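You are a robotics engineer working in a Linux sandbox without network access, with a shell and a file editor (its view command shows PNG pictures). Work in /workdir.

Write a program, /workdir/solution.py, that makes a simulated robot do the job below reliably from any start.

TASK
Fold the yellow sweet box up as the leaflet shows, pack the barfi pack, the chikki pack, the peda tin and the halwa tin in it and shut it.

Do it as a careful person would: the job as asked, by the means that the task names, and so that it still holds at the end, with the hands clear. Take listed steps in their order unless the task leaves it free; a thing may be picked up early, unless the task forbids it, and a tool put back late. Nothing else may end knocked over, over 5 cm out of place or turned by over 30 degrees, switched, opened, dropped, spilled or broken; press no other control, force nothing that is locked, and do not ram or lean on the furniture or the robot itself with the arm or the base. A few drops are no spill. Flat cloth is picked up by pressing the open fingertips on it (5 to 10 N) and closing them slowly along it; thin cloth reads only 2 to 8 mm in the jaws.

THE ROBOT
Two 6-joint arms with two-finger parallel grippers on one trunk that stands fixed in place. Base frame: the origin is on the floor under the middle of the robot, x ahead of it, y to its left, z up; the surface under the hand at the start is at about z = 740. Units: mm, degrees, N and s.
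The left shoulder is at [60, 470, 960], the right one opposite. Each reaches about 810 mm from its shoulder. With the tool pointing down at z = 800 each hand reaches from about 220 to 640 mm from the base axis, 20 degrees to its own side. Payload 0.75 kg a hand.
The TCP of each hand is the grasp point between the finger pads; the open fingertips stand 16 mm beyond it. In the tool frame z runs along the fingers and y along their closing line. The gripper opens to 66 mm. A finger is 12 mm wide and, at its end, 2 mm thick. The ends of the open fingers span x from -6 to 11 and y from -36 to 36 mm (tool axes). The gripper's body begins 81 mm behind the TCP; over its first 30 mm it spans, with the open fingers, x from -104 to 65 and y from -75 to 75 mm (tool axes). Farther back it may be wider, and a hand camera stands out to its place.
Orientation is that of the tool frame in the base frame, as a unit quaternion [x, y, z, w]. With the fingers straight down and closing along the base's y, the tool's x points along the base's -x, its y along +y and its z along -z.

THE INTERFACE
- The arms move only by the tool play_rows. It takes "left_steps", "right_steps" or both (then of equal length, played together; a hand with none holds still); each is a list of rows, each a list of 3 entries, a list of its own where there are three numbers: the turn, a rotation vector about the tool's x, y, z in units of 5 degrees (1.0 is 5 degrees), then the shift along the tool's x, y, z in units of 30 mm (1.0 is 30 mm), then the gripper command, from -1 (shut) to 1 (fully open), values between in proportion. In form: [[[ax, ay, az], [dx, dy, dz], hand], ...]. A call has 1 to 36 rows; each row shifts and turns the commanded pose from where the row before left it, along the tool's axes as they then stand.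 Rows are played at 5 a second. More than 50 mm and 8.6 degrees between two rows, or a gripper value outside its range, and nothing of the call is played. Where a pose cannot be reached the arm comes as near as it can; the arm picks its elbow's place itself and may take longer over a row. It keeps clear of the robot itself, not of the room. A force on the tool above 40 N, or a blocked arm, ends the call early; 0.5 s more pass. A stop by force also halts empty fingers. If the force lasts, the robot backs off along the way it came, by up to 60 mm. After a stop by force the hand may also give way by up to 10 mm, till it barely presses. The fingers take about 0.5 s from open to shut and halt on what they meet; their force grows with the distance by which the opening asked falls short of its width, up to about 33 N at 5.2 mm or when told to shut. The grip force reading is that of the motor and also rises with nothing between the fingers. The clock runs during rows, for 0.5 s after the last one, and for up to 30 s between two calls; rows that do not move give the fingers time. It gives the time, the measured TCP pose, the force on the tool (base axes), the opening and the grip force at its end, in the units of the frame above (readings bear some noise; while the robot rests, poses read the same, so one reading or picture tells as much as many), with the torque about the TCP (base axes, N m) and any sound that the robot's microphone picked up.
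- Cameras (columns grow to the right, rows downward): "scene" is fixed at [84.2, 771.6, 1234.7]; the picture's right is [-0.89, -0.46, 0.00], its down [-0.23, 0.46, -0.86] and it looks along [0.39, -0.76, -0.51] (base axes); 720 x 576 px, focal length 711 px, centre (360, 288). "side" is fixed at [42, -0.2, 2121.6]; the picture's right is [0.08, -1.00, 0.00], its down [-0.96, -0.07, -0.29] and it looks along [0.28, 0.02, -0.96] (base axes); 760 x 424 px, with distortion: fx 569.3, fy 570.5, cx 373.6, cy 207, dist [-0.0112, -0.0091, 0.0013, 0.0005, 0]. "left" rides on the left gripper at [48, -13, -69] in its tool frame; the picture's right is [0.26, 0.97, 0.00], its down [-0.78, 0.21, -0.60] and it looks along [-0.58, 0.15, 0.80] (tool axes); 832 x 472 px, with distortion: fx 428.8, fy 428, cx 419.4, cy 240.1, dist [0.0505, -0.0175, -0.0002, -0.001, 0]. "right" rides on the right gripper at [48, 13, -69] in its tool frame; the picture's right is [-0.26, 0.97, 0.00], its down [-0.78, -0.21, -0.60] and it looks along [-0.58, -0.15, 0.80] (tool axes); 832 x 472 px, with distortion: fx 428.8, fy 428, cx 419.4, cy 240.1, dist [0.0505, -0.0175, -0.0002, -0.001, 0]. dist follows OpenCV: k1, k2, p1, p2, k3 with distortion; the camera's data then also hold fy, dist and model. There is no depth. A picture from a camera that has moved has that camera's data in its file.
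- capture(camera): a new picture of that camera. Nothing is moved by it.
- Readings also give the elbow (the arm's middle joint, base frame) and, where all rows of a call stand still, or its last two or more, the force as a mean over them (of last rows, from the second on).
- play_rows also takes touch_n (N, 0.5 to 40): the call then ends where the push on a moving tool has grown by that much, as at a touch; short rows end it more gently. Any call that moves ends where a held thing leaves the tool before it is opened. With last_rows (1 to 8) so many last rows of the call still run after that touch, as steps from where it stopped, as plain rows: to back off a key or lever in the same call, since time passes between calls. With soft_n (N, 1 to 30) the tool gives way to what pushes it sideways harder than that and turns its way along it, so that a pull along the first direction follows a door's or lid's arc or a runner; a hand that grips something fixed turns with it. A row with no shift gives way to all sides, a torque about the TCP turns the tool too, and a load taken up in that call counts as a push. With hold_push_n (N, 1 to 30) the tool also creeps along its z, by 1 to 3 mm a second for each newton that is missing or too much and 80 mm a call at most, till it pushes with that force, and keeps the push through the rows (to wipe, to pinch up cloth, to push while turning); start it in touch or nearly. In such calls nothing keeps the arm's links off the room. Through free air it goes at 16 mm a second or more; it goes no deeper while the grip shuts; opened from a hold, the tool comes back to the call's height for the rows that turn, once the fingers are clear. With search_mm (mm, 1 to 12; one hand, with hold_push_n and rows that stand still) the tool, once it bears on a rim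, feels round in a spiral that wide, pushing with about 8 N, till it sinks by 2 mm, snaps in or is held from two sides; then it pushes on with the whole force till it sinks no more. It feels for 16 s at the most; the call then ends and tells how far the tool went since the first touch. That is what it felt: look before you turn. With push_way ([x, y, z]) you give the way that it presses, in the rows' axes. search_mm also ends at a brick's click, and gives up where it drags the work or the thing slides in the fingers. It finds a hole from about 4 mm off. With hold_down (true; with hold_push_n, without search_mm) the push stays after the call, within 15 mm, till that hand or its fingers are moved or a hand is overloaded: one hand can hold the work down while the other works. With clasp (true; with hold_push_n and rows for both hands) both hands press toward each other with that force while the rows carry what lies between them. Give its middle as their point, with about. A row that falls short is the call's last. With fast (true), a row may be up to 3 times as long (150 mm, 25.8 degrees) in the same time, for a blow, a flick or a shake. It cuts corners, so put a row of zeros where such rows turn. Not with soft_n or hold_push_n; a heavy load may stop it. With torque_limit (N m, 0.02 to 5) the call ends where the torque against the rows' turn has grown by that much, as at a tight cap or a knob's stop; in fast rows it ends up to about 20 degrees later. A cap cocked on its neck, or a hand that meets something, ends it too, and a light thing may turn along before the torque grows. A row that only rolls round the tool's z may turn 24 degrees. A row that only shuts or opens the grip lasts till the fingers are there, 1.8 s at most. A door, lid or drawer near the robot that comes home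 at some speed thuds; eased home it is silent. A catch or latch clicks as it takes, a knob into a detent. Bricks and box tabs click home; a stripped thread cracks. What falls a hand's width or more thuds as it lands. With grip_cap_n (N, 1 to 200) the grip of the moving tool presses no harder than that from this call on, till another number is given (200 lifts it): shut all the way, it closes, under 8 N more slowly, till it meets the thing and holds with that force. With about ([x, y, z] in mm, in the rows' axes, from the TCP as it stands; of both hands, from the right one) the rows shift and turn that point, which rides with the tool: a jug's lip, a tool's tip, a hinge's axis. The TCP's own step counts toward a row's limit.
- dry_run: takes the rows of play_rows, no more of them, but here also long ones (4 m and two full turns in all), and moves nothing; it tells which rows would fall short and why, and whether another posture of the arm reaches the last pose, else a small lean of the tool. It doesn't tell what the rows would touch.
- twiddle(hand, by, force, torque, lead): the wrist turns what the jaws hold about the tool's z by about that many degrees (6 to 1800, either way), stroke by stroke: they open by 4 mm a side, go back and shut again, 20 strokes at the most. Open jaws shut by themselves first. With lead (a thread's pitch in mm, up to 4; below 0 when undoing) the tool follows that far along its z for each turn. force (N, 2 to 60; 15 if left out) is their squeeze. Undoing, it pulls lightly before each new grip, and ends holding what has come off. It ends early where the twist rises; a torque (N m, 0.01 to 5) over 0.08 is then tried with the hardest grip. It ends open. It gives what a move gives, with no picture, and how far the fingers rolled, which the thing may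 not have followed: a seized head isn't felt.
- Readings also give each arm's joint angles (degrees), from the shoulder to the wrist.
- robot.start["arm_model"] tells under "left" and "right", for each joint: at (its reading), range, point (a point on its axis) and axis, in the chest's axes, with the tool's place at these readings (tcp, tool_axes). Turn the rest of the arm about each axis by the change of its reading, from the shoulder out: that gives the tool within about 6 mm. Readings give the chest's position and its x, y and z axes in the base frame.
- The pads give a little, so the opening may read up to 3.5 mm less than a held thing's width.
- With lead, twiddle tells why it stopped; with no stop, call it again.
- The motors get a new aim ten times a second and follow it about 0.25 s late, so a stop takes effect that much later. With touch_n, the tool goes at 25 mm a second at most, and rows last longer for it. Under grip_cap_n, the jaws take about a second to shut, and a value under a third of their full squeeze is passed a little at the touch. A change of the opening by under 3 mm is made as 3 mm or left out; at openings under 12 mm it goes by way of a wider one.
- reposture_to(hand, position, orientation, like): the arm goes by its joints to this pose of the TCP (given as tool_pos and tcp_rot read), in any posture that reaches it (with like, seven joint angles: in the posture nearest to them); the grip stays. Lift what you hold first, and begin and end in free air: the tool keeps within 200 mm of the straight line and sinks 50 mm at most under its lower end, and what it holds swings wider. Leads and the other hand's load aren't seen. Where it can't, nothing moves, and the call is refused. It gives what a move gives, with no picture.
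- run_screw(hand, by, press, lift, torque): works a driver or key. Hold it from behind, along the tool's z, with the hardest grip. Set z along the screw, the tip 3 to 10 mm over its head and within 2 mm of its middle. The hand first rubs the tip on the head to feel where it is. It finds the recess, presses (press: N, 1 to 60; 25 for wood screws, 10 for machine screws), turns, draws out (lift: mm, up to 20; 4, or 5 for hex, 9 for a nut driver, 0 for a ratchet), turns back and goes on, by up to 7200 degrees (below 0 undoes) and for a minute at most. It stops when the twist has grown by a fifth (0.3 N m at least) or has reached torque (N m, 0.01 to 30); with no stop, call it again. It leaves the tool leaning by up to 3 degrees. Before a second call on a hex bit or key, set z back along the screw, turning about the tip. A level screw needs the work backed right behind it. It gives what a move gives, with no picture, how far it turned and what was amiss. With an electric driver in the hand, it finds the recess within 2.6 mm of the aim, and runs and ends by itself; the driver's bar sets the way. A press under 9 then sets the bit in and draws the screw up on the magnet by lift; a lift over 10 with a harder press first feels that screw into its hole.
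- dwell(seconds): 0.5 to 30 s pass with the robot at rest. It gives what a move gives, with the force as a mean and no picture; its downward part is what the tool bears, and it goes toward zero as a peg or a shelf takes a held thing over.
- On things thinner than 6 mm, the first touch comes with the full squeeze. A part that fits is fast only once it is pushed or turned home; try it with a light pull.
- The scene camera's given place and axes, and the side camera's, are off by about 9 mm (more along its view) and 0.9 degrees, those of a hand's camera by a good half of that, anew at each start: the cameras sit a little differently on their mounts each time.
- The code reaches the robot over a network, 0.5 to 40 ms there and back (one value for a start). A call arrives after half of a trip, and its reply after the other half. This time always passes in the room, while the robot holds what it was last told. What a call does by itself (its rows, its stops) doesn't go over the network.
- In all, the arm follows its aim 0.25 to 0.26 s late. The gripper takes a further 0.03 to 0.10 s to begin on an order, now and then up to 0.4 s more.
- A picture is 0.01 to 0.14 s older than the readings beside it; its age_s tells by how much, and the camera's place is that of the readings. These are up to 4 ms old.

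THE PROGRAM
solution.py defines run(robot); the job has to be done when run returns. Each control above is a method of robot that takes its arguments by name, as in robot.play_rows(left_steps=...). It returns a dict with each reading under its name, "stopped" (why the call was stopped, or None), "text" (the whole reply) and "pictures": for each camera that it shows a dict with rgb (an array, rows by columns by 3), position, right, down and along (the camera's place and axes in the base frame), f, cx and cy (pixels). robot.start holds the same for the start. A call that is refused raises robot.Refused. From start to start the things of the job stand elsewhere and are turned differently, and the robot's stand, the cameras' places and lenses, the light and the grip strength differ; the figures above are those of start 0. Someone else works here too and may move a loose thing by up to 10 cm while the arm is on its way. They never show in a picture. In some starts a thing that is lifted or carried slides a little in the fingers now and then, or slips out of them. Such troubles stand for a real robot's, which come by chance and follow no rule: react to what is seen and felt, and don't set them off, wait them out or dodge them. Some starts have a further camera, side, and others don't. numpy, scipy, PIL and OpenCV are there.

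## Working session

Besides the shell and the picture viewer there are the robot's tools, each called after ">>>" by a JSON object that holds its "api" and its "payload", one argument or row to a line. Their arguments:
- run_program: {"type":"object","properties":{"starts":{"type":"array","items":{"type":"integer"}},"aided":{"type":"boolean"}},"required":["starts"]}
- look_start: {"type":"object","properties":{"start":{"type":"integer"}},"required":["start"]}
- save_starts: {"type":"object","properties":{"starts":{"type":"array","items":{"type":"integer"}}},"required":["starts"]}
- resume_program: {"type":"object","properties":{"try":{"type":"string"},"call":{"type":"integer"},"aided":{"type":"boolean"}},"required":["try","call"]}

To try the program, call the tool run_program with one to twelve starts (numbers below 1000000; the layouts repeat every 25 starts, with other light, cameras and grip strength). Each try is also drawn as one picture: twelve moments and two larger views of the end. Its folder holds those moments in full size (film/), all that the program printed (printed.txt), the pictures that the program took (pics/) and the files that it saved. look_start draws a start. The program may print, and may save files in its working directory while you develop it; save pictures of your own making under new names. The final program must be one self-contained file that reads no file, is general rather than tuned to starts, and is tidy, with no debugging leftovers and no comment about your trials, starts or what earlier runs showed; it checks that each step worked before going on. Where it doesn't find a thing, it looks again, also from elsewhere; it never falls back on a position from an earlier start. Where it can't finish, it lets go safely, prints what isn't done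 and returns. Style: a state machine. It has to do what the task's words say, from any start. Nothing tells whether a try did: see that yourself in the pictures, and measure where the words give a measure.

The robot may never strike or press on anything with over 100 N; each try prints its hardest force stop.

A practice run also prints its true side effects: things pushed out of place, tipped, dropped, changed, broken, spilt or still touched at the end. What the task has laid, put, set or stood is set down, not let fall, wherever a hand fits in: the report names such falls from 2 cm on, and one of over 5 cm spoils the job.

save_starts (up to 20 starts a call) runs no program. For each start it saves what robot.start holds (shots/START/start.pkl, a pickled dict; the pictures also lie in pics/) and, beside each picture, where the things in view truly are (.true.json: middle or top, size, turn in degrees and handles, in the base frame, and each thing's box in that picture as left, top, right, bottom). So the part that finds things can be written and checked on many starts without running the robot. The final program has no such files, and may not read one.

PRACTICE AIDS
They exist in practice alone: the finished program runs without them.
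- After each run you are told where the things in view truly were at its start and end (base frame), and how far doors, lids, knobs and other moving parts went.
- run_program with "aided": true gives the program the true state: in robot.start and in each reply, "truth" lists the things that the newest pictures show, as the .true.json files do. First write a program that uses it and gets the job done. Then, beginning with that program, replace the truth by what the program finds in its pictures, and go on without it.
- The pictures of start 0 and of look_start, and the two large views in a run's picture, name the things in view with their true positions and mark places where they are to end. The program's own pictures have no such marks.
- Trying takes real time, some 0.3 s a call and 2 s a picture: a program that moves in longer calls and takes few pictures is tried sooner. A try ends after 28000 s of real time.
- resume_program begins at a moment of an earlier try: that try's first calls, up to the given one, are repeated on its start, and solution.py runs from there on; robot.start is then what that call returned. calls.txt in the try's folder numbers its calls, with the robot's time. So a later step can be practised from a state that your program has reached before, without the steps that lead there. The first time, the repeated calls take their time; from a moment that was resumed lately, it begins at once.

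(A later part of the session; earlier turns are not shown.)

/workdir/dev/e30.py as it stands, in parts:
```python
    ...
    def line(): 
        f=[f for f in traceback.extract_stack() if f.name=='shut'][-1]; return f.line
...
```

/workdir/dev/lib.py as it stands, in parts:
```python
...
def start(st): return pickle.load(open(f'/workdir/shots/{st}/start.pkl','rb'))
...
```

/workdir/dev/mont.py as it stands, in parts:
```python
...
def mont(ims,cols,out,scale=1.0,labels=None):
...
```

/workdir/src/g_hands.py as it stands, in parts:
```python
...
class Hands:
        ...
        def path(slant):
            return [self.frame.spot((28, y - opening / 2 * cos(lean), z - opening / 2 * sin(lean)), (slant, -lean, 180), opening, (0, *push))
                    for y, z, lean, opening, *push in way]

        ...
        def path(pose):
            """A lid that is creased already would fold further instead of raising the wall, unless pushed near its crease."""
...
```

>>> {"api": "run_program", "payload": {
  "starts": [9,10,11,12,14,17],
  "aided": true
}}

```text
start 9: the program ran to its end; ended at 1629 s after 854 calls; force stops 4, the hardest at 42 N; side effects: none; picture: runs/092_start9/film.png
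truly, at the start (base frame, mm): yellow sweet box middle [457.0, -111.0, 741.0], turned -10.0 degrees; barfi pack middle [644.0, -427.0, 751.0], turned 45.0 degrees; yellow sweet box inside top [457.0, -110.0, 743.0], turned -10.0 degrees; chikki pack middle [443.0, -365.0, 750.0], turned -69.0 degrees; peda tin middle [435.0, 243.0, 751.0], turned 167.0 degrees; halwa tin middle [590.0, 332.0, 751.0], turned -38.0 degrees; yellow sweet box wall top middle [435.0, -236.0, 741.0], turned to -0.0 degrees (shut 90.0, open 0.0); yellow sweet box inner wall middle [430.0, -264.0, 741.0], turned to -0.0 degrees (shut 90.0, open 0.0); yellow sweet box front wall middle [440.0, -207.0, 741.0], turned to -0.0 degrees (shut 90.0, open 0.0); yellow sweet box left lid wing middle [396.0, 95.0, 741.0], turned to 0.0 degrees (shut 90.0, open 0.0); yellow sweet box left front ear middle [335.0, -189.0, 741.0], turned to -0.0 degrees (shut 90.0, open 0.0); yellow sweet box left back ear middle [369.0, 3.0, 741.0], turned to 0.0 degrees (shut 90.0, open 0.0); yellow sweet box right front ear middle [545.0, -226.0, 741.0], turned to -0.0 degrees (shut 90.0, open 0.0); yellow sweet box left side middle [352.0, -93.0, 741.0], turned to -0.0 degrees (shut 90.0, open 0.0); yellow sweet box lid middle [490.0, 75.0, 741.0], turned to -0.0 degrees (shut 90.0, open 0.0); yellow sweet box right side middle [563.0, -130.0, 741.0], turned to -0.0 degrees (shut 90.0, open 0.0)
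truly, at the end (base frame, mm): yellow sweet box middle [398.0, -17.0, 741.0], turned -7.0 degrees; barfi pack middle [644.0, -427.0, 751.0], turned 45.0 degrees; yellow sweet box inside top [398.0, -15.0, 743.0], turned -7.0 degrees; chikki pack middle [443.0, -365.0, 750.0], turned -69.0 degrees; peda tin middle [469.0, 352.0, 751.0], turned 168.0 degrees; halwa tin middle [590.0, 332.0, 751.0], turned -38.0 degrees; yellow sweet box lid flap middle [431.0, 258.0, 742.0], turned to 0.2 degrees (shut 90.0, open 0.0); yellow sweet box left lid wing middle [325.0, 186.0, 742.0], turned to 0.3 degrees (shut 90.0, open 0.0); yellow sweet box lid middle [421.0, 171.0, 742.0], turned to 0.0 degrees (shut 90.0, open 0.0); yellow sweet box wall top middle [385.0, -118.0, 785.0], turned to 57.3 degrees (shut 90.0, open 0.0); yellow sweet box inner wall middle [388.0, -96.0, 802.0], turned to 36.3 degrees (shut 90.0, open 0.0); yellow sweet box front wall middle [387.0, -104.0, 762.0], turned to 52.1 degrees (shut 90.0, open 0.0); yellow sweet box right lid wing middle [516.0, 162.0, 742.0], turned to 0.3 degrees (shut 90.0, open 0.0); yellow sweet box right front ear middle [441.0, -92.0, 766.0], turned to 88.4 degrees (shut 90.0, open 0.0); yellow sweet box left front ear middle [338.0, -79.0, 766.0], turned to 89.0 degrees (shut 90.0, open 0.0); yellow sweet box back wall middle [409.0, 80.0, 741.0], turned to 0.0 degrees (shut 90.0, open 0.0)
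truly, parts that move: yellow sweet box wall top turns from 90 (shut) to 0 (open) degrees: -0 at the start, -0 to 97.5 on the way, 57.3 at the end; yellow sweet box inner wall turns from 90 (shut) to 0 (open) degrees: -0 at the start, -0 to 64.8 on the way, 36.3 at the end; yellow sweet box front wall turns from 90 (shut) to 0 (open) degrees: -0 at the start, -0.2 to 90.5 on the way, 52.1 at the end; yellow sweet box left lid wing turns from 90 (shut) to 0 (open) degrees: 0 at the start, 0 to 0.6 on the way, 0.3 at the end; yellow sweet box left front ear turns from 90 (shut) to 0 (open) degrees: -0 at the start, -66.2 to 172 on the way, 89 at the end; yellow sweet box left back ear turns from 90 (shut) to 0 (open) degrees: 0 at the start, -66.2 to 169.2 on the way, 85.6 at the end; yellow sweet box right front ear turns from 90 (shut) to 0 (open) degrees: -0 at the start, -76.6 to 171.1 on the way, 88.4 at the end; yellow sweet box left side turns from 90 (shut) to 0 (open) degrees: -0 at the start, -0 to 157.1 on the way, 91 at the end
136 prise >> stopped in row 10 (right hand): the held thing left the tool; the commanded pose is now
137 prise >> stopped in row 1 (right hand): the held thing left the tool; the commanded pose is now 
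291 roll >> stopped in row 36 (right hand): the held thing left the tool; the commanded pose is now 
439 seat >> stopped in row 2 (left hand): the force on the tool passed its limit at 42 N (the readin
691 seat >> stopped in row 2 (left hand): the force on the tool passed its limit at 40 N (the readin
766 seat >> stopped in row 2 (left hand): the force on the tool passed its limit at 40 N (the readin
844 seat >> stopped in row 2 (left hand): the force on the tool passed its limit at 40 N (the readin
! TROUBLE could not lock the front wall

start 10: the program ran to its end; ended at 337 s after 126 calls; force stops 0; side effects: none; picture: runs/092_start10/film.png
truly, at the start (base frame, mm): yellow sweet box middle [434.0, -116.0, 741.0], turned 12.0 degrees; barfi pack middle [447.0, -443.0, 751.0], turned -180.0 degrees; yellow sweet box inside top [433.0, -114.0, 743.0], turned 12.0 degrees; chikki pack middle [638.0, -434.0, 750.0], turned 126.0 degrees; peda tin middle [523.0, 320.0, 751.0], turned 35.0 degrees; halwa tin middle [334.0, 274.0, 751.0], turned -97.0 degrees; yellow sweet box left lid wing middle [299.0, 52.0, 741.0], turned to 0.0 degrees (shut 90.0, open 0.0); yellow sweet box left front ear middle [350.0, -234.0, 741.0], turned to -0.0 degrees (shut 90.0, open 0.0); yellow sweet box left back ear middle [309.0, -44.0, 741.0], turned to 0.0 degrees (shut 90.0, open 0.0); yellow sweet box left side middle [329.0, -138.0, 741.0], turned to -0.0 degrees (shut 90.0, open 0.0); yellow sweet box front wall middle [454.0, -211.0, 741.0], turned to -0.0 degrees (shut 90.0, open 0.0); yellow sweet box lid middle [394.0, 69.0, 741.0], turned to -0.0 degrees (shut 90.0, open 0.0); yellow sweet box wall top middle [460.0, -239.0, 741.0], turned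 to -0.0 degrees (shut 90.0, open 0.0); yellow sweet box inner wall middle [466.0, -267.0, 741.0], turned to -0.0 degrees (shut 90.0, open 0.0); yellow sweet box lid flap middle [376.0, 155.0, 741.0], turned to 0.0 degrees (shut 90.0, open 0.0); yellow sweet box back wall middle [413.0, -21.0, 741.0], turned to -0.0 degrees (shut 90.0, open 0.0)
truly, at the end (base frame, mm): yellow sweet box middle [434.0, -116.0, 741.0], turned 12.0 degrees; barfi pack middle [447.0, -443.0, 751.0], turned -180.0 degrees; yellow sweet box inside top [433.0, -114.0, 743.0], turned 12.0 degrees; chikki pack middle [638.0, -434.0, 750.0], turned 126.0 degrees; peda tin middle [523.0, 320.0, 751.0], turned 35.0 degrees; halwa tin middle [349.0, 372.0, 751.0], turned -98.0 degrees; yellow sweet box inner wall middle [466.0, -267.0, 741.0], turned to -0.0 degrees (shut 90.0, open 0.0); yellow sweet box left front ear middle [350.0, -234.0, 741.0], turned to -0.0 degrees (shut 90.0, open 0.0); yellow sweet box wall top middle [460.0, -239.0, 741.0], turned to -0.0 degrees (shut 90.0, open 0.0); yellow sweet box front wall middle [454.0, -211.0, 741.0], turned to -0.0 degrees (shut 90.0, open 0.0); yellow sweet box lid flap middle [376.0, 155.0, 741.0], turned to 0.0 degrees (shut 90.0, open 0.0); yellow sweet box left side middle [329.0, -138.0, 741.0], turned to -0.0 degrees (shut 90.0, open 0.0); yellow sweet box right front ear middle [559.0, -189.0, 741.0], turned to -0.0 degrees (shut 90.0, open 0.0); yellow sweet box right lid wing middle [488.0, 92.0, 741.0], turned to 0.0 degrees (shut 90.0, open 0.0); yellow sweet box lid middle [394.0, 69.0, 741.0], turned to -0.0 degrees (shut 90.0, open 0.0); yellow sweet box right side middle [539.0, -93.0, 741.0], turned to -0.0 degrees (shut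 90.0, open 0.0)
truly, parts that move: yellow sweet box left lid wing turns from 90 (shut) to 0 (open) degrees: 0 at the start, 0 to 0 on the way, 0 at the end; yellow sweet box left front ear turns from 90 (shut) to 0 (open) degrees: -0 at the start, -0 to -0 on the way, -0 at the end; yellow sweet box left back ear turns from 90 (shut) to 0 (open) degrees: 0 at the start, 0 to 0 on the way, 0 at the end; yellow sweet box left side turns from 90 (shut) to 0 (open) degrees: -0 at the start, -0 to -0 on the way, -0 at the end; yellow sweet box front wall turns from 90 (shut) to 0 (open) degrees: -0 at the start, -0 to -0 on the way, -0 at the end; yellow sweet box lid turns from 90 (shut) to 0 (open) degrees: -0 at the start, -0 to -0 on the way, -0 at the end; yellow sweet box wall top turns from 90 (shut) to 0 (open) degrees: -0 at the start, -0 to -0 on the way, -0 at the end; yellow sweet box inner wall turns from 90 (shut) to 0 (open) degrees: -0 at the start, -0 to -0 on the way, -0 at the end
! TROUBLE could not find the halwa tin

start 11: the program ran to its end; ended at 1538 s after 614 calls; force stops 0; side effects: none; picture: runs/092_start11/film.png
truly, at the start (base frame, mm): yellow sweet box middle [477.0, -68.0, 741.0], turned 22.0 degrees; barfi pack middle [383.0, -371.0, 751.0], turned 85.0 degrees; yellow sweet box inside top [476.0, -66.0, 743.0], turned 22.0 degrees; chikki pack middle [621.0, -398.0, 750.0], turned -154.0 degrees; peda tin middle [543.0, 289.0, 751.0], turned 105.0 degrees; halwa tin middle [659.0, 149.0, 751.0], turned 12.0 degrees; yellow sweet box left lid wing middle [316.0, 76.0, 741.0], turned to 0.0 degrees (shut 90.0, open 0.0); yellow sweet box left back ear middle [342.0, -17.0, 741.0], turned to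 0.0 degrees (shut 90.0, open 0.0); yellow sweet box lid middle [407.0, 108.0, 741.0], turned to 0.0 degrees (shut 90.0, open 0.0); yellow sweet box back wall middle [441.0, 23.0, 741.0], turned to -0.0 degrees (shut 90.0, open 0.0); yellow sweet box lid flap middle [375.0, 190.0, 741.0], turned to 0.0 degrees (shut 90.0, open 0.0); yellow sweet box left front ear middle [413.0, -198.0, 741.0], turned to -0.0 degrees (shut 90.0, open 0.0); yellow sweet box left side middle [377.0, -107.0, 741.0], turned to -0.0 degrees (shut 90.0, open 0.0); yellow sweet box right lid wing middle [495.0, 147.0, 741.0], turned to 0.0 degrees (shut 90.0, open 0.0); yellow sweet box right back ear middle [541.0, 62.0, 741.0], turned to 0.0 degrees (shut 90.0, open 0.0); yellow sweet box inner wall middle [534.0, -211.0, 741.0], turned to -0.0 degrees (shut 90.0, open 0.0)
truly, at the end (base frame, mm): yellow sweet box middle [375.0, 6.0, 741.0], turned 0.0 degrees; barfi pack middle [408.0, -8.0, 754.0], turned 0.0 degrees; yellow sweet box inside top [375.0, 8.0, 743.0], turned 0.0 degrees; chikki pack middle [336.0, -10.0, 753.0], turned 180.0 degrees; peda tin middle [411.0, 41.0, 754.0], turned 105.0 degrees; halwa tin middle [345.0, 43.0, 754.0], turned 132.0 degrees; yellow sweet box wall top middle [376.0, -63.0, 792.0], turned to 93.8 degrees (shut 90.0, open 0.0); yellow sweet box back wall middle [375.0, 79.0, 767.0], turned to 87.5 degrees (shut 90.0, open 0.0); yellow sweet box right back ear middle [428.0, 75.0, 767.0], turned to 89.5 degrees (shut 90.0, open 0.0); yellow sweet box front wall middle [376.0, -66.0, 767.0], turned to 89.5 degrees (shut 90.0, open 0.0); yellow sweet box left back ear middle [322.0, 74.0, 767.0], turned to 89.4 degrees (shut 90.0, open 0.0);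 yellow sweet box right front ear middle [428.0, -62.0, 767.0], turned to 89.6 degrees (shut 90.0, open 0.0); yellow sweet box inner wall middle [375.0, -59.0, 767.0], turned to 85.5 degrees (shut 90.0, open 0.0); yellow sweet box lid flap middle [375.0, -54.0, 772.0], turned to 87.4 degrees (shut 90.0, open 0.0); yellow sweet box left front ear middle [323.0, -63.0, 767.0], turned to 89.6 degrees (shut 90.0, open 0.0); yellow sweet box lid middle [375.0, 13.0, 793.0], turned to 92.2 degrees (shut 90.0, open 0.0)
truly, parts that move: yellow sweet box left lid wing turns from 90 (shut) to 0 (open) degrees: 0 at the start, 0 to 159.9 on the way, 94.8 at the end; yellow sweet box left back ear turns from 90 (shut) to 0 (open) degrees: 0 at the start, -70.1 to 170.5 on the way, 89.4 at the end; yellow sweet box lid turns from 90 (shut) to 0 (open) degrees: 0 at the start, -1.1 to 92.3 on the way, 92.2 at the end; yellow sweet box back wall turns from 90 (shut) to 0 (open) degrees: -0 at the start, -1.9 to 90.5 on the way, 87.5 at the end; yellow sweet box lid flap turns from 90 (shut) to 0 (open) degrees: 0 at the start, 0 to 108.8 on the way, 87.4 at the end; yellow sweet box left front ear turns from 90 (shut) to 0 (open) degrees: -0 at the start, -70.1 to 172 on the way, 89.6 at the end; yellow sweet box left side turns from 90 (shut) to 0 (open) degrees: -0 at the start, -0 to 158.3 on the way, 89.7 at the end; yellow sweet box right lid wing turns from 90 (shut) to 0 (open) degrees: 0 at the start, 0 to 162.5 on the way, 92.6 at the end
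130 prise >> right hand out of reach, approached as far as the arm can: row 9 (row 9: the arm can't 
212 fold_ear >> stopped in row 23 (right hand): the held thing left the tool; the commanded pose is 
556 stopped: the halwa tin is no longer where it was seen
DONE 614 t=1538 {'bring the box to its place of work': 3, 'prise up the far side': 2, 'move the arms

start 12: the program ran to its end; ended at 1564 s after 641 calls; force stops 0; side effects: none; picture: runs/092_start12/film.png
truly, at the start (base frame, mm): yellow sweet box middle [398.0, -97.0, 741.0], turned -25.0 degrees; barfi pack middle [507.0, -298.0, 751.0], turned 14.0 degrees; yellow sweet box inside top [399.0, -95.0, 743.0], turned -25.0 degrees; chikki pack middle [494.0, -445.0, 750.0], turned -92.0 degrees; peda tin middle [468.0, 346.0, 751.0], turned 108.0 degrees; halwa tin middle [276.0, 226.0, 751.0], turned -4.0 degrees; yellow sweet box inner wall middle [332.0, -237.0, 741.0], turned to -0.0 degrees (shut 90.0, open 0.0); yellow sweet box wall top middle [344.0, -211.0, 741.0], turned to -0.0 degrees (shut 90.0, open 0.0); yellow sweet box front wall middle [357.0, -185.0, 741.0], turned to -0.0 degrees (shut 90.0, open 0.0); yellow sweet box right front ear middle [454.0, -231.0, 741.0], turned to -0.0 degrees (shut 90.0, open 0.0); yellow sweet box left front ear middle [260.0, -139.0, 741.0], turned to -0.0 degrees (shut 90.0, open 0.0); yellow sweet box right side middle [495.0, -142.0, 741.0], turned to -0.0 degrees (shut 90.0, open 0.0); yellow sweet box left back ear middle [343.0, 36.0, 741.0], turned to 0.0 degrees (shut 90.0, open 0.0); yellow sweet box left side middle [301.0, -51.0, 741.0], turned to -0.0 degrees (shut 90.0, open 0.0); yellow sweet box left lid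 wing middle [393.0, 118.0, 741.0], turned to 0.0 degrees (shut 90.0, open 0.0); yellow sweet box back wall middle [440.0, -9.0, 741.0], turned to -0.0 degrees (shut 90.0, open 0.0)
truly, at the end (base frame, mm): yellow sweet box middle [374.0, 6.0, 741.0], turned 0.0 degrees; barfi pack middle [409.0, -8.0, 754.0], turned 0.0 degrees; yellow sweet box inside top [374.0, 8.0, 743.0], turned 0.0 degrees; chikki pack middle [337.0, -11.0, 753.0], turned 180.0 degrees; peda tin middle [406.0, 40.0, 754.0], turned 107.0 degrees; halwa tin middle [343.0, 42.0, 754.0], turned -4.0 degrees; yellow sweet box wall top middle [374.0, -62.0, 792.0], turned to 94.0 degrees (shut 90.0, open 0.0); yellow sweet box back wall middle [374.0, 79.0, 767.0], turned to 87.7 degrees (shut 90.0, open 0.0); yellow sweet box right back ear middle [427.0, 75.0, 767.0], turned to 89.5 degrees (shut 90.0, open 0.0); yellow sweet box left back ear middle [321.0, 75.0, 767.0], turned to 89.5 degrees (shut 90.0, open 0.0); yellow sweet box front wall middle [374.0, -65.0, 767.0], turned to 89.5 degrees (shut 90.0, open 0.0); yellow sweet box right front ear middle [426.0, -62.0, 767.0], turned to 89.6 degrees (shut 90.0, open 0.0); yellow sweet box inner wall middle [374.0, -58.0, 767.0], turned to 85.3 degrees (shut 90.0, open 0.0); yellow sweet box left front ear middle [321.0, -62.0, 767.0], turned to 89.6 degrees (shut 90.0, open 0.0); yellow sweet box lid flap middle [374.0, -54.0, 766.0], turned to 84.9 degrees (shut 90.0, open 0.0); yellow sweet box lid middle [374.0, 13.0, 790.0], turned to 94.7 degrees (shut 90.0, open 0.0)
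truly, parts that move: yellow sweet box inner wall turns from 90 (shut) to 0 (open) degrees: -0 at the start, -0 to 111.1 on the way, 85.3 at the end; yellow sweet box wall top turns from 90 (shut) to 0 (open) degrees: -0 at the start, -0 to 95 on the way, 94 at the end; yellow sweet box front wall turns from 90 (shut) to 0 (open) degrees: -0 at the start, -0.2 to 90.5 on the way, 89.5 at the end; yellow sweet box right front ear turns from 90 (shut) to 0 (open) degrees: -0 at the start, -29.7 to 172 on the way, 89.6 at the end; yellow sweet box left front ear turns from 90 (shut) to 0 (open) degrees: -0 at the start, -71.6 to 167.8 on the way, 89.6 at the end; yellow sweet box right side turns from 90 (shut) to 0 (open) degrees: -0 at the start, -0 to 147.3 on the way, 89.8 at the end; yellow sweet box left back ear turns from 90 (shut) to 0 (open) degrees: 0 at the start, -71.6 to 165.8 on the way, 89.5 at the end; yellow sweet box left side turns from 90 (shut) to 0 (open) degrees: -0 at the start, -0 to 158.8 on the way, 90.2 at the end
321 roll >> stopped in row 36 (right hand): the held thing left the tool; the commanded pose is now 
322 roll >> stopped in row 2 (right hand): the held thing left the tool; the commanded pose is now t
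DONE 641 t=1564 {'bring the box to its place of work': 4, 'prise up the far side': 2, 'prise up the

start 14: the program ran to its end; ended at 579 s after 283 calls; force stops 0; side effects: none; picture: runs/092_start14/film.png
truly, at the start (base frame, mm): yellow sweet box middle [407.0, -36.0, 741.0], turned 32.0 degrees; barfi pack middle [323.0, -366.0, 751.0], turned -104.0 degrees; yellow sweet box inside top [406.0, -35.0, 743.0], turned 32.0 degrees; chikki pack middle [641.0, -400.0, 750.0], turned 0.0 degrees; peda tin middle [493.0, 300.0, 751.0], turned -91.0 degrees; halwa tin middle [421.0, 371.0, 751.0], turned -90.0 degrees; yellow sweet box left front ear middle [369.0, -176.0, 741.0], turned to -0.0 degrees (shut 90.0, open 0.0); yellow sweet box left side middle [317.0, -93.0, 741.0], turned to -0.0 degrees (shut 90.0, open 0.0); yellow sweet box front wall middle [459.0, -119.0, 741.0], turned to -0.0 degrees (shut 90.0, open 0.0); yellow sweet box lid middle [307.0, 124.0, 741.0], turned to -0.0 degrees (shut 90.0, open 0.0); yellow sweet box wall top middle [474.0, -143.0, 741.0], turned to -0.0 degrees (shut 90.0, open 0.0); yellow sweet box left back ear middle [265.0, -11.0, 741.0], turned to 0.0 degrees (shut 90.0, open 0.0); yellow sweet box right lid wing middle [386.0, 178.0, 741.0], turned to 0.0 degrees (shut 90.0, open 0.0); yellow sweet box inner wall middle [490.0, -167.0, 741.0], turned to -0.0 degrees (shut 90.0, open 0.0); yellow sweet box back wall middle [356.0, 46.0, 741.0], turned to -0.0 degrees (shut 90.0, open 0.0); yellow sweet box lid flap middle [260.0, 198.0, 741.0], turned to 0.0 degrees (shut 90.0, open 0.0)
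truly, at the end (base frame, mm): yellow sweet box middle [407.0, -36.0, 741.0], turned 32.0 degrees; barfi pack middle [358.0, -390.0, 751.0], turned -103.0 degrees; yellow sweet box inside top [406.0, -35.0, 743.0], turned 32.0 degrees; chikki pack middle [641.0, -400.0, 750.0], turned 0.0 degrees; peda tin middle [493.0, 300.0, 751.0], turned -91.0 degrees; halwa tin middle [421.0, 371.0, 751.0], turned -90.0 degrees; yellow sweet box left front ear middle [369.0, -176.0, 741.0], turned to -0.0 degrees (shut 90.0, open 0.0); yellow sweet box right lid wing middle [386.0, 178.0, 741.0], turned to 0.0 degrees (shut 90.0, open 0.0); yellow sweet box lid flap middle [260.0, 198.0, 741.0], turned to 0.0 degrees (shut 90.0, open 0.0); yellow sweet box inner wall middle [490.0, -167.0, 741.0], turned to -0.0 degrees (shut 90.0, open 0.0); yellow sweet box wall top middle [474.0, -143.0, 741.0], turned to -0.0 degrees (shut 90.0, open 0.0); yellow sweet box front wall middle [459.0, -119.0, 741.0], turned to -0.0 degrees (shut 90.0, open 0.0); yellow sweet box lid middle [307.0, 124.0, 741.0], turned to -0.0 degrees (shut 90.0, open 0.0); yellow sweet box right back ear middle [446.0, 103.0, 741.0], turned to 0.0 degrees (shut 90.0, open 0.0); yellow sweet box left side middle [317.0, -93.0, 741.0], turned to -0.0 degrees (shut 90.0, open 0.0); yellow sweet box back wall middle [356.0, 46.0, 741.0], turned to -0.0 degrees (shut 90.0, open 0.0)
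truly, parts that move: yellow sweet box left front ear turns from 90 (shut) to 0 (open) degrees: -0 at the start, -0 to -0 on the way, -0 at the end; yellow sweet box left side turns from 90 (shut) to 0 (open) degrees: -0 at the start, -0 to -0 on the way, -0 at the end; yellow sweet box front wall turns from 90 (shut) to 0 (open) degrees: -0 at the start, -0 to -0 on the way, -0 at the end; yellow sweet box lid turns from 90 (shut) to 0 (open) degrees: -0 at the start, -0 to -0 on the way, -0 at the end; yellow sweet box wall top turns from 90 (shut) to 0 (open) degrees: -0 at the start, -0 to -0 on the way, -0 at the end; yellow sweet box left back ear turns from 90 (shut) to 0 (open) degrees: 0 at the start, 0 to 0 on the way, 0 at the end; yellow sweet box right lid wing turns from 90 (shut) to 0 (open) degrees: 0 at the start, 0 to 0 on the way, 0 at the end; yellow sweet box inner wall turns from 90 (shut) to 0 (open) degrees: -0 at the start, -0 to -0 on the way, -0 at the end
103 travel >> stopped in row 29 (left hand): the arm was blocked (hand on the other arm); the comman
112 travel >> stopped in row 30 (left hand): the arm was blocked (hand on the other arm); the comman
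121 travel >> stopped in row 30 (left hand): the arm was blocked (hand on the other arm); the comman
130 travel >> stopped in row 30 (left hand): the arm was blocked; the commanded pose is now the meas
139 travel >> stopped in row 30 (left hand): the arm was blocked (hand on the other arm); the comman
148 travel >> stopped in row 30 (left hand): the arm was blocked (hand on the other arm); the comman
157 travel >> stopped in row 30 (left hand): the arm was blocked (hand on the other arm); the comman
166 travel >> stopped in row 30 (left hand): the arm was blocked (hand on the other arm); the comman
175 travel >> stopped in row 30 (left hand): the arm was blocked (hand on the other arm); the comman
184 travel >> stopped in row 30 (left hand): the arm was blocked (hand on the other arm); the comman
193 travel >> stopped in row 30 (left hand): the arm was blocked (hand on the other arm); the comman
202 travel >> stopped in row 29 (left hand): the arm was blocked (hand on the other arm); the comman
211 travel >> stopped in row 30 (left hand): the arm was blocked (hand on the other arm); the comman
220 travel >> stopped in row 29 (left hand): the arm was blocked (hand on the other arm); the comman
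229 travel >> stopped in row 30 (left hand): the arm was blocked (hand on the other arm); the comman
238 travel >> stopped in row 29 (left hand): the arm was blocked (hand on the other arm); the comman
247 travel >> stopped in row 30 (left hand): the arm was blocked (hand on the other arm); the comman
256 travel >> stopped in row 29 (left hand): the arm was blocked (hand on the other arm); the comman
265 travel >> stopped in row 30 (left hand): the arm was blocked (hand on the other arm); the comman
274 travel >> stopped in row 29 (left hand): the arm was blocked (hand on the other arm); the comman
! TROUBLE could not bring the box to its place of work

start 17: the program ran to its end; ended at 1524 s after 623 calls; force stops 0; side effects: none; picture: runs/092_start17/film.png
truly, at the start (base frame, mm): yellow sweet box middle [434.0, 8.0, 741.0], turned -151.0 degrees; barfi pack middle [412.0, -322.0, 751.0], turned -109.0 degrees; yellow sweet box inside top [435.0, 7.0, 743.0], turned -151.0 degrees; chikki pack middle [653.0, -400.0, 750.0], turned -80.0 degrees; peda tin middle [543.0, 407.0, 751.0], turned -70.0 degrees; halwa tin middle [585.0, 283.0, 751.0], turned -109.0 degrees; yellow sweet box right back ear middle [388.0, -128.0, 741.0], turned to 0.0 degrees (shut 90.0, open 0.0); yellow sweet box right side middle [340.0, -44.0, 741.0], turned to -0.0 degrees (shut 90.0, open 0.0); yellow sweet box inner wall middle [358.0, 143.0, 741.0], turned to 0.0 degrees (shut 90.0, open 0.0); yellow sweet box wall top middle [372.0, 118.0, 741.0], turned to -0.0 degrees (shut 90.0, open 0.0); yellow sweet box front wall middle [386.0, 93.0, 741.0], turned to -0.0 degrees (shut 90.0, open 0.0); yellow sweet box left front ear middle [480.0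, 146.0, 741.0], turned to -0.0 degrees (shut 90.0, open 0.0); yellow sweet box right lid wing middle [444.0, -206.0, 741.0], turned to 0.0 degrees (shut 90.0, open 0.0); yellow sweet box back wall middle [481.0, -77.0, 741.0], turned to -0.0 degrees (shut 90.0, open 0.0); yellow sweet box right front ear middle [293.0, 41.0, 741.0], turned to -0.0 degrees (shut 90.0, open 0.0); yellow sweet box lid middle [526.0, -157.0, 741.0], turned to 0.0 degrees (shut 90.0, open 0.0)
truly, at the end (base frame, mm): yellow sweet box middle [374.0, 0.0, 741.0], turned -180.0 degrees; barfi pack middle [404.0, 16.0, 754.0], turned -179.0 degrees; yellow sweet box inside top [374.0, -2.0, 743.0], turned -180.0 degrees; chikki pack middle [334.0, 17.0, 753.0], turned 1.0 degrees; peda tin middle [409.0, -36.0, 754.0], turned -70.0 degrees; halwa tin middle [343.0, -39.0, 754.0], turned -109.0 degrees; yellow sweet box wall top middle [374.0, 68.0, 793.0], turned to 89.2 degrees (shut 90.0, open 0.0); yellow sweet box back wall middle [375.0, -73.0, 767.0], turned to 87.5 degrees (shut 90.0, open 0.0); yellow sweet box front wall middle [374.0, 72.0, 767.0], turned to 89.5 degrees (shut 90.0, open 0.0); yellow sweet box left back ear middle [428.0, -68.0, 767.0], turned to 89.4 degrees (shut 90.0, open 0.0); yellow sweet box left front ear middle [426.0, 69.0, 767.0], turned to 89.6 degrees (shut 90.0, open 0.0); yellow sweet box inner wall middle [374.0, 65.0, 767.0], turned to 91.1 degrees (shut 90.0, open 0.0); yellow sweet box right back ear middle [322.0, -69.0, 767.0], turned to 89.5 degrees (shut 90.0, open 0.0); yellow sweet box lid flap middle [374.0, 61.0, 772.0], turned to 86.4 degrees (shut 90.0, open 0.0); yellow sweet box right front ear middle [322.0, 68.0, 767.0], turned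 to 89.6 degrees (shut 90.0, open 0.0); yellow sweet box lid middle [374.0, -7.0, 793.0], turned to 92.1 degrees (shut 90.0, open 0.0)
truly, parts that move: yellow sweet box right back ear turns from 90 (shut) to 0 (open) degrees: 0 at the start, -72.2 to 172 on the way, 89.5 at the end; yellow sweet box right side turns from 90 (shut) to 0 (open) degrees: -0 at the start, -0 to 159 on the way, 90 at the end; yellow sweet box inner wall turns from 90 (shut) to 0 (open) degrees: 0 at the start, 0 to 134.9 on the way, 91.1 at the end; yellow sweet box wall top turns from 90 (shut) to 0 (open) degrees: -0 at the start, -0 to 93.9 on the way, 89.2 at the end; yellow sweet box front wall turns from 90 (shut) to 0 (open) degrees: -0 at the start, -0.2 to 90.5 on the way, 89.5 at the end; yellow sweet box left front ear turns from 90 (shut) to 0 (open) degrees: -0 at the start, -29.2 to 170.3 on the way, 89.6 at the end; yellow sweet box right lid wing turns from 90 (shut) to 0 (open) degrees: 0 at the start, 0 to 161.2 on the way, 94.8 at the end; yellow sweet box back wall turns from 90 (shut) to 0 (open) degrees: -0 at the start, -1.1 to 90.5 on the way, 87.5 at the end
234 fold_ear >> stopped in row 23 (left hand): the held thing left the tool; the commanded pose is n
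293 roll >> stopped in row 35 (left hand): the held thing left the tool; the commanded pose is now t
DONE 623 t=1524 {'bring the box to its place of work': 6, 'prise up the far side': 2, 'prise up the
```

```bash
cd /workdir; echo "--- 10"; cut -c1-170 runs/092_start10/trace.txt | tail -32; echo "--- 14"; cut -c1-220 runs/092_start14/trace.txt | head -22; echo "--- 9"; sed -n '/== roll_front/,$p' runs/092_start9/trace.txt | cut -c1-150 | head -50
```

```text
--- 10
4 == calibrate t=8
68 == find_sweets t=191
69 == view_sweets t=191
71 peer barfi [ 450. -446.] 0.7:[ 447. -442.  180.] e [-0.4  1. ] 0 z 11.0 t 0
73 peer chikk [ 624. -409.] 1.8:[ 636. -434.  126.] e [-2.1  0.2] 0 z 10.0 t 0
75 peer peda  [525. 317.] 0.7:[524. 319.  -4.] e [ 0.7 -0.9]  z 11.0 t 0
78 peer halwa [337. 271.] 1.1:[338. 274. -16.] 11.1:[ 340.  398. -384.] e [ 3.8 -0.2]  z 11.0 t 0
83 look 0.97 [434 -116 12] e-0.0,-0.3,-0.2
83 == fold_sides t=225
85 peer halwa [338. 274.] 1.2:[338. 274.  -6.] 12.2:[338. 402.   1.] e [ 3.8 -0.5]  z 11.0 t 0
88 above halwa 1.0:[-2.8 -2.4] 57 6.6:[ 86.  157.2] -46
98 peer halwa [350. 370.] 32.7:[218. 342.   1.] 45.6:[315. 406.  11.] e [-131.1  -29.6]  z 11.0 t 0
103 peer halwa [352. 368.] 33.3:[218. 341.   2.] 45.6:[318. 405.  11.] e [-131.1  -31.1]  z 11.0 t 0
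105 peer halwa [ 434. -116.] 63.0:[223. -97.  22.] 70.4:[551.   9.   3.] e [-125.9 -469.5]  z 11.0 t 0
108 peer halwa [340. 380.] 44.5:[204. 298.   5.] 67.0:[276. 406.  -6.] e [-144.7  -74.5]  z 11.0 t 0
111 peer halwa [560. 380.] 28.6:[369. 377. 559.] e [19.9  5.3]  z 11.0 t 0
113 peer halwa [ 340. -380.] 55.5:[ 201. -327.    3.] e [-148.3 -699.5]  z 11.0 t 0
115 peer halwa [ 560. -380.]
118 peer halwa [340. 150.] 16.1:[210. 296. -21.] 43.4:[204.  73. 245.] e [-139.   -76.5]  z 11.0 t 0
121 peer halwa [560. 150.] 51.4:[662. 448.   1.] e [312.9  76. ]  z 11.0 t 0
123 peer halwa [ 340. -150.] 52.8:[202. -95.   3.] e [-146.6 -467.1]  z 11.0 t 0
125 peer halwa [ 560. -150.]
! TROUBLE could not find the halwa tin
--- 14
4 == calibrate t=7
67 == find_sweets t=166
68 == view_sweets t=166
70 peer barfi [ 317. -366.] 0.6:[ 317. -368.   76.] e [-6.2 -1.6] 0 z 11.0 t 0
72 peer chikk [ 633. -402.] 0.4:[ 635. -402.   -1.] e [-5.7 -1.6] -1 z 10.0 t 0
74 peer peda  [484. 286.] 0.3:[487. 295.  -3.] e [-6.3 -4.8]  z 11.0 t 0
77 peer halwa [414. 362.] 0.6:[417. 368. -18.] e [-4.2 -2.7]  z 11.0 t 0
82 look 0.91 [401 -40 -148] e-5.9,-4.4,-0.1
82 == fold_sides t=202
84 peer barfi [ 317. -368.] 0.5:[ 317. -368.   76.] e [-6.2 -1.8] 0 z 11.0 t 0
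87 above barfi 0.5:[-0.5  0.5] -0
97 peer barfi [ 350. -390.] 0.5:[ 351. -392.   77.] e [-6.7 -1.5] 0 z 11.0 t 0
102 look 0.91 [401 -40 -148] e-6.3,-4.4,-0.1
  !call 103 hands -25 table 138 margin -12 x 189 leaflet 240 settled drag travel
103 travel >> stopped in row 29 (left hand): the arm was blocked (hand on the other arm); the commanded pose is now the meas
  !call 104 hands -7 table 142 margin 20 x 252 leaflet 207 look part rise
111 look 0.91 [401 -41 -148] e-6.0,-4.7,-0.1
  !call 112 hands -24 table 138 margin -12 x 190 leaflet 240 settled drag travel
112 travel >> stopped in row 30 (left hand): the arm was blocked (hand on the other arm); the commanded pose is now the meas
  !call 113 hands -8 table 138 margin 18 x 250 leaflet 203 look part rise
120 look 0.91 [401 -41 -148] e-5.7,-4.9,-0.1
  !call 121 hands -24 table 138 margin -12 x 190 leaflet 240 settled drag travel
--- 9
285 == roll_front t=744
291 roll >> stopped in row 36 (right hand): the held thing left the tool; the commanded pose is now the measured one
370 look 0.96 [400 -17 -2] e-0.6,0.3,-0.3 fr=51(50) to=20(57) in=74(36) ffe=90(88) fbe=87(89) nbe=78(86)
439 seat >> stopped in row 2 (left hand): the force on the tool passed its limit at 42 N (the readings are from after the 
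  !call 441 hands 5 table 167 margin 18 x 227 leaflet 229 look part rise
448 look 0.98 [404 -14 -4] e0.1,0.4,-0.2 fs=89(92) fbe=91(89)
530 look 0.95 [403 -9 -5] e0.0,0.5,0.2 to=34(57) in=57(36) fbe=87(89)
612 look 0.96 [404 -7 -5] e-0.1,0.5,-0.3 to=20(57) in=74(36) fbe=96(88) nfe=83(89)
622 look 0.95 [395 -30 -2] e-0.0,0.2,-0.0 to=19(54) ffe=85(88) fbe=92(88) nfe=87(89)
691 seat >> stopped in row 2 (left hand): the force on the tool passed its limit at 40 N (the readings are from after the 
  !call 693 hands 2 table 166 margin 15 x 223 leaflet 234 look part rise
700 look 0.96 [396 -24 -4] e0.1,0.6,-0.6 to=26(57) in=68(36) ffe=91(88)
766 seat >> stopped in row 2 (left hand): the force on the tool passed its limit at 40 N (the readings are from after the 
  !call 768 hands 3 table 165 margin 18 x 221 leaflet 235 look part rise
775 look 0.97 [399 -19 -6] e-0.3,0.3,0.2 to=15(57) in=76(36)
844 seat >> stopped in row 2 (left hand): the force on the tool passed its limit at 40 N (the readings are from after the 
  !call 846 hands 4 table 167 margin 23 x 224 leaflet 237 look part rise
853 look 0.98 [398 -16 -7] e-0.2,0.7,-0.2 in=73(36) ffe=79(88) fbe=100(88) nbe=81(86)
! TROUBLE could not lock the front wall
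```

```bash
cd /workdir; sed -n '1,/== roll_front/p' runs/092_start9/trace.txt | cut -c1-150 | tail -22; grep -A1 "^28[6-9] \|^29[0-9] \|^30[0-3] " runs/092_start9/log.txt | grep -v '^--' | cut -c1-110; python3 - <<'E'
import pickle,cv2,numpy as np,sys
sys.path.insert(0,'dev'); from mont import mont
ims=[cv2.imdecode(pickle.load(open('runs/092_start10/peer%03d.pkl'%n,'rb'))['view'][0]['rgb'],1)[:,:,::-1] for n in (85,98,108,111)]
mont(ims,2,'v/m.png',0.8)
E
```

```text
84 look 0.96 [457 -112 -10] e-0.3,-0.6,-0.2
84 == fold_sides t=225
86 peer peda  [438. 242.] 0.3:[438. 242. -22.] e [ 2.6 -1. ]  z 11.0 t 0
89 above peda  2.1:[3.9 2.9] -59
99 peer peda  [475. 350.] 0.4:[472. 350.   4.] e [ 3.1 -2. ]  z 11.0 t 0
104 look 0.96 [457 -112 -10] e0.1,-0.6,-0.2
114 look 0.97 [406 -36 -1] e-0.4,-0.1,-0.3
128 look 0.97 [406 -37 -1] e0.1,-0.1,-0.4 to=9(3) in=8(16)
136 prise >> stopped in row 10 (right hand): the held thing left the tool; the commanded pose is now the measured one
137 prise >> stopped in row 1 (right hand): the held thing left the tool; the commanded pose is now the measured one
146 look 0.96 [406 -37 -1] e0.1,-0.1,-0.3 ns=20(20)
160 look 0.96 [407 -38 -1] e-0.1,0.2,-0.5 fs=7(8)
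174 look 0.95 [405 -40 -3] e0.3,-0.5,-0.5 fs=26(26)
197 look 0.90 [402 -41 -6] e-0.1,-0.4,-0.5 fs=85(86) ffe=-10(-11) fbe=-9(-11) ns=92(92) nfe=-1(-35) nbe=2(-35)
212 look 0.97 [399 -41 -7] e-0.1,-0.5,0.3 fs=96(95) ffe=-43(-42) fbe=-42(-42) nfe=-37(-35) nbe=-35(-35)
222 look 0.98 [394 -25 -1] e-0.2,-0.5,0.2
222 == fold_ears t=567
238 look 0.98 [394 -23 -1] e-0.5,-0.4,-0.4 fs=92(92) ffe=87(88)
254 look 0.98 [395 -23 -1] e-0.9,0.2,0.0 nfe=87(89) nbe=-22(-22)
269 look 0.98 [396 -25 -2] e-0.6,0.1,-0.1 nfe=93(89) nbe=78(87)
285 look 0.97 [396 -25 -2] e0.3,0.2,-0.4 fbe=76(90) nfe=87(89) nbe=76(87)
285 == roll_front t=744
286 play hold.approach.travel l F[-6  6  2] w0 g26 r F[ 5  1 -3] w66 g0
      l e[-0.6 -2.  -1.6]
287 play roll.hold.approach l F[-5  5  3] w0 g26 r F[ 6  2 -3] w66 g0
      l e[-0.8  0.2 -0.8]
288 play roll_front.roll.hold l F[ 1 -3 23] w0 g26 r F[ 5  1 -2] w66 g0
      l e[ 0.  -1.1  1.8]
289 play roll.approach.travel l F[ 1 -2 24] w0 g26 r F[-6 -2  2] w0 g25
      r e[-0.8 -0.6 -1.7]
290 play roll_front.roll.approach l F[ 1 -1 24] w0 g26 r F[-5 -2  5] w0 g25
      r e[-0.5 -0.3 -0.6]
291 play roll_front.roll l F[1 2 5] w0 g26 r F[5 5 2] w26 g2
292 play roll_front.roll l F[ 0 -1 21] w0 g26 r F[4 4 2] w26 g2
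      l e[0.3 0.2 1.2]
293 play roll_front.roll l F[ 0  0 22] w0 g26 r F[1 3 6] w34 g0
      r e[-4.5  2.7 -0.8]
294 play roll_front.roll l F[ 0  0 22] w0 g26 r F[ 0  5 -1] w22 g8
      r e[-5.4  5.7  2.1]
295 play roll_front.seat l F[-1 -1 21] w0 g26 r F[10 11  5] w22 g8
      r e[ 0.3  0.1 -0.1]
296 play roll_front.seat.rise l F[ 1  0 -4] w0 g26 r F[9 9 6] w22 g8
      l e[-2.5  1.2 -5.3]
297 play roll_front.seat.travel l F[-3  9  2] w0 g26 r F[6 5 3] w22 g8
      l e[-0.5  1.2 -1.2]
298 repo roll_front.seat.travel l F[-4  8  1] w0 g25 r F[5 5 5] w22 g8
299 play roll_front.seat l F[-5 12  1] w0 g25 r F[5 4 4] w22 g8
      l e[ 2.   3.5 -2.1]
300 play roll_front.seat l F[ 1 -2  5] w0 g26 r F[4 4 4] w22 g8
      l e[ 0.5  2.4 -3.2]
301 play roll_front.seat l F[-1  3 17] w0 g26 r F[6 4 3] w22 g8
      l e[ 0.7  2.1 -2.1]
302 dwel roll_front.seat.wait l F[-2  3 17] w0 g26 r F[5 4 4] w22 g8
303 play roll_front.seat l F[-1  3 18] w0 g25 r F[4 4 3] w22 g8
      r e[-0.2 -1.1 -0. ]
```

View /workdir/v/m.png

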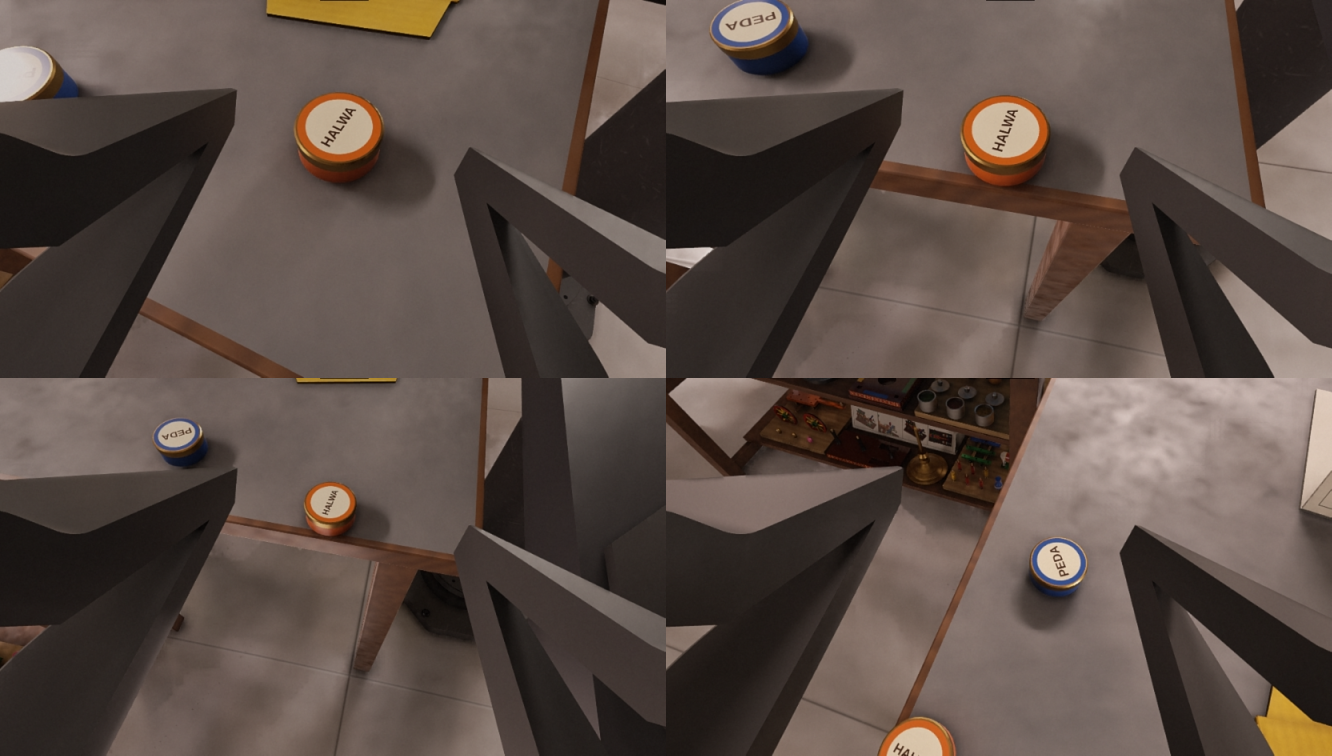

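```bash
cd /workdir; cat > dev/tab.py <<'E'
import pickle,cv2,numpy as np,sys
sys.path.insert(0,'dev'); from mont import mont
ims=[]
for st in range(25):
    S=pickle.load(open(f'shots/{st}/start.pkl','rb')); P=S['pictures']
    p=P.get('side',P['scene']) if len(sys.argv)>1 else P['scene']
    k=5.0
    ys=np.arange(750,-750,-k); xs=np.arange(950,100,-k)
    Y,X=np.meshgrid(ys,xs); W=np.stack([X,Y,np.full_like(X,740)],-1)-np.array(p['position'])
    A=np.array([p['right'],p['down'],p['along']]).T; c=W@A
    u=c[...,0]/np.maximum(c[...,2],1)*p['f']+p['cx']; v=c[...,1]/np.maximum(c[...,2],1)*p.get('fy',p['f'])+p['cy']
    im=cv2.remap(p['rgb'][:,:,::-1].copy(),u.astype('f'),v.astype('f'),cv2.INTER_AREA)
    for y in (400,-400): cv2.line(im,(int((750-y)/k),0),(int((750-y)/k),200),(0,255,0),1)
    ims.append(im)
mont(ims,5,'v/m.png',1.0,[str(i) for i in range(25)])
E
python3 dev/tab.py side
```

```text
(no output)
```

View /workdir/v/m.png

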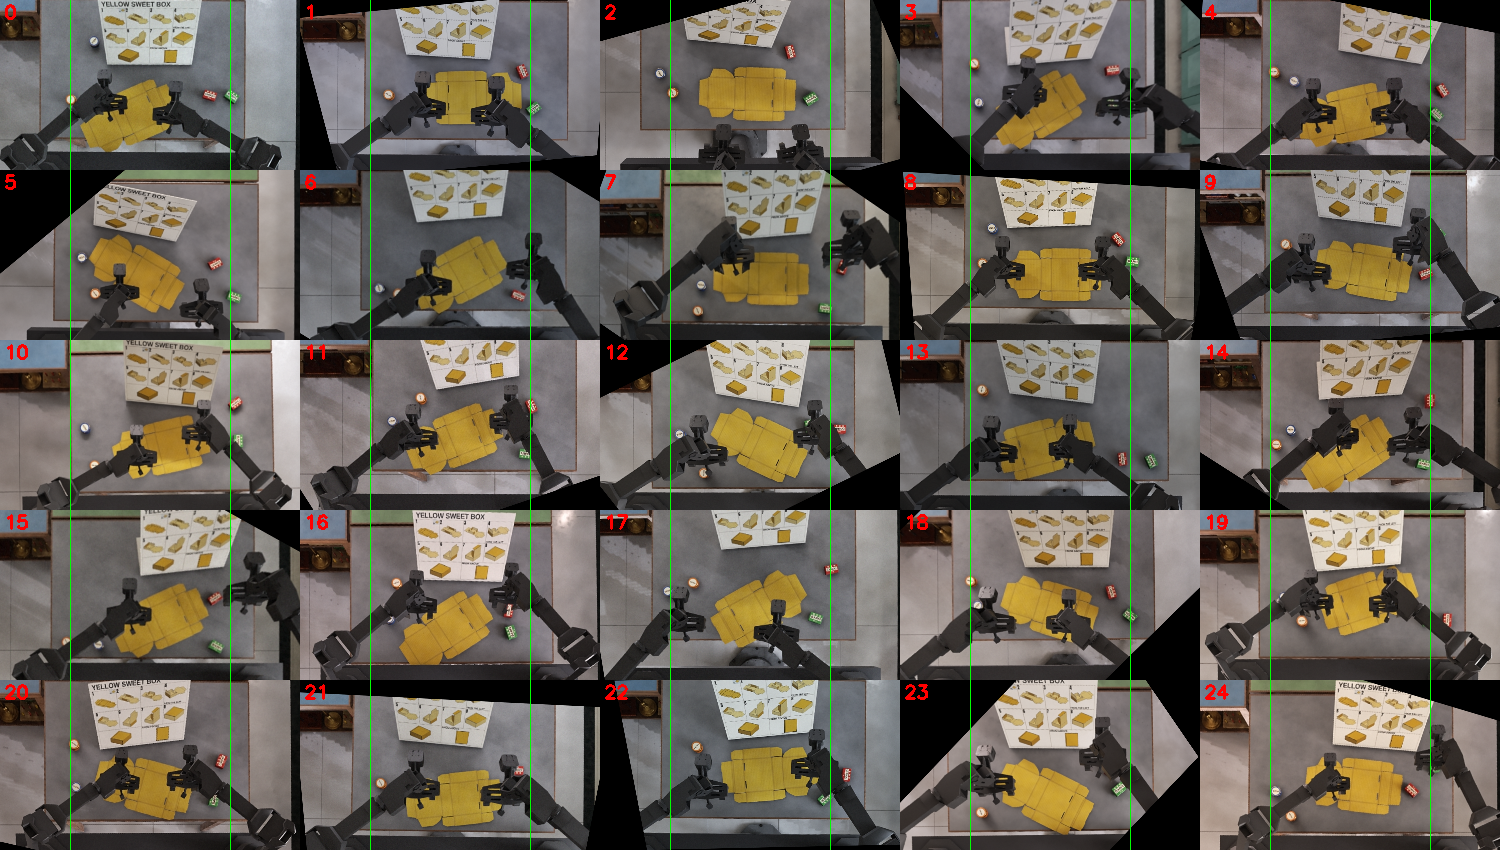

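```bash
cd /workdir; cat dev/e28.py dev/e27.py; for r in runs/08[34]_start* runs/092_start*; do echo -n "$r "; grep "roll_front.roll" $r/log.txt | tail -n +1 | awk '{print $0}' | grep -o "w[0-9]* g[0-9]*.*" | awk '{printf "%s/%s/%s ", $1,$(NF-1),$NF}' | sed 's/w0\///g; s/w66\/g[0-9]* //g; s/w0\/g2[0-9] //g' | cut -c1-170; echo; done
```

```text
def prepare(job):
    rig=job.rig; H=job.hands; go=rig.go; roll=H.roll; wait=rig.wait
    def rep(hand):
        A=rig.actual(hand); ar=rig.arms[hand]
        fi=max((H.frame.local(A.tip+g*A.opening/2*A.tool[:,1]) for g in(-1,1)),key=lambda p:p[1])
        say(rig.robot.n,fi.round(),'w%.0f g%.0f'%(ar.width,ar.squeeze),ar.force.round(),rig.clicks,tr(job,'front','top','inner','near side','far side','near front ear','far front ear',cams=(hand,'scene')))
    def slow(hand,*spots,**k):
        if len(spots)<10: return go(hand,*spots,**k)
        go(hand,*spots[:4],**k); rep(hand)
        for s in spots[4:]:
            go(hand,s,**k); rep(hand)
    def r():
        rig.go=slow; roll(); rep(H.front); rig.wait=lambda s:(wait(s),rep(H.front)); H.seat(); raise Done
    H.roll=r
    job.recover=lambda:(_ for _ in ()).throw(Done()) if rig.go is slow else Dev.recover(job)
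def prepare(job):
    rig=job.rig; H=job.hands; wait=rig.wait
    def rep():
        ar=rig.arms[H.front]; say(rig.robot.n,'w%.0f g%.0f'%(ar.width,ar.squeeze),ar.force.round(),rig.arms[H.back].force.round(),rig.clicks,tr(job,'front','top','inner',cams=(H.front,'scene')))
    rig.wait=lambda s:(wait(s),rep())
    def f():
        H.roll(); rep(); H.seat(); rep()
    once(job,f)
runs/083_start0 g26 w25/g3 w25/g2 w35/g1 w23/g5 g24 w25/g3 w35/g1 w13/g6 

runs/083_start13 g26 w25/g25 w35/g25 w24/g24 

runs/083_start2 g24 w24/g2 w34/g1 w22/g6 g24 w24/g2 w34/g0 w12/g6 

runs/083_start7 g14 w27/g4 w35/g1 w24/g7 

runs/084_start13 g25 w24/g26 w35/g26 w23/g26 

runs/084_start3 g22 w25/g2 w35/g0 w22/g6 g23 w25/g1 w34/g1 w9/g10 

runs/084_start5 g25 w26/g1 w34/g1 w22/g6 

runs/084_start6 g26 w25/g2 w35/g1 w21/g6 

runs/084_start8 g26 w26/g2 w34/g0 w23/g6 

runs/092_start10 
runs/092_start11 g19 w26/g1 w35/g2 w22/g7 

runs/092_start12 g16 w26/g2 w20/g8 w35/g0 w15/g8 

runs/092_start14 
runs/092_start17 g16 w26/g16 w26/g16 w34/g16 w23/g16 

runs/092_start9 g25 w26/g2 w26/g2 w34/g0 w22/g8 g26 w26/g1 w34/g1 w21/g9 g26 w26/g0 w34/g0 w22/g9 g26 w24/g2 w34/g0 w22/g5 g22 w25/g2 w34/g0 w22/g9 g26 w25/g3 w34/g1 w22/g6 g26 w26/g1 w3
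```

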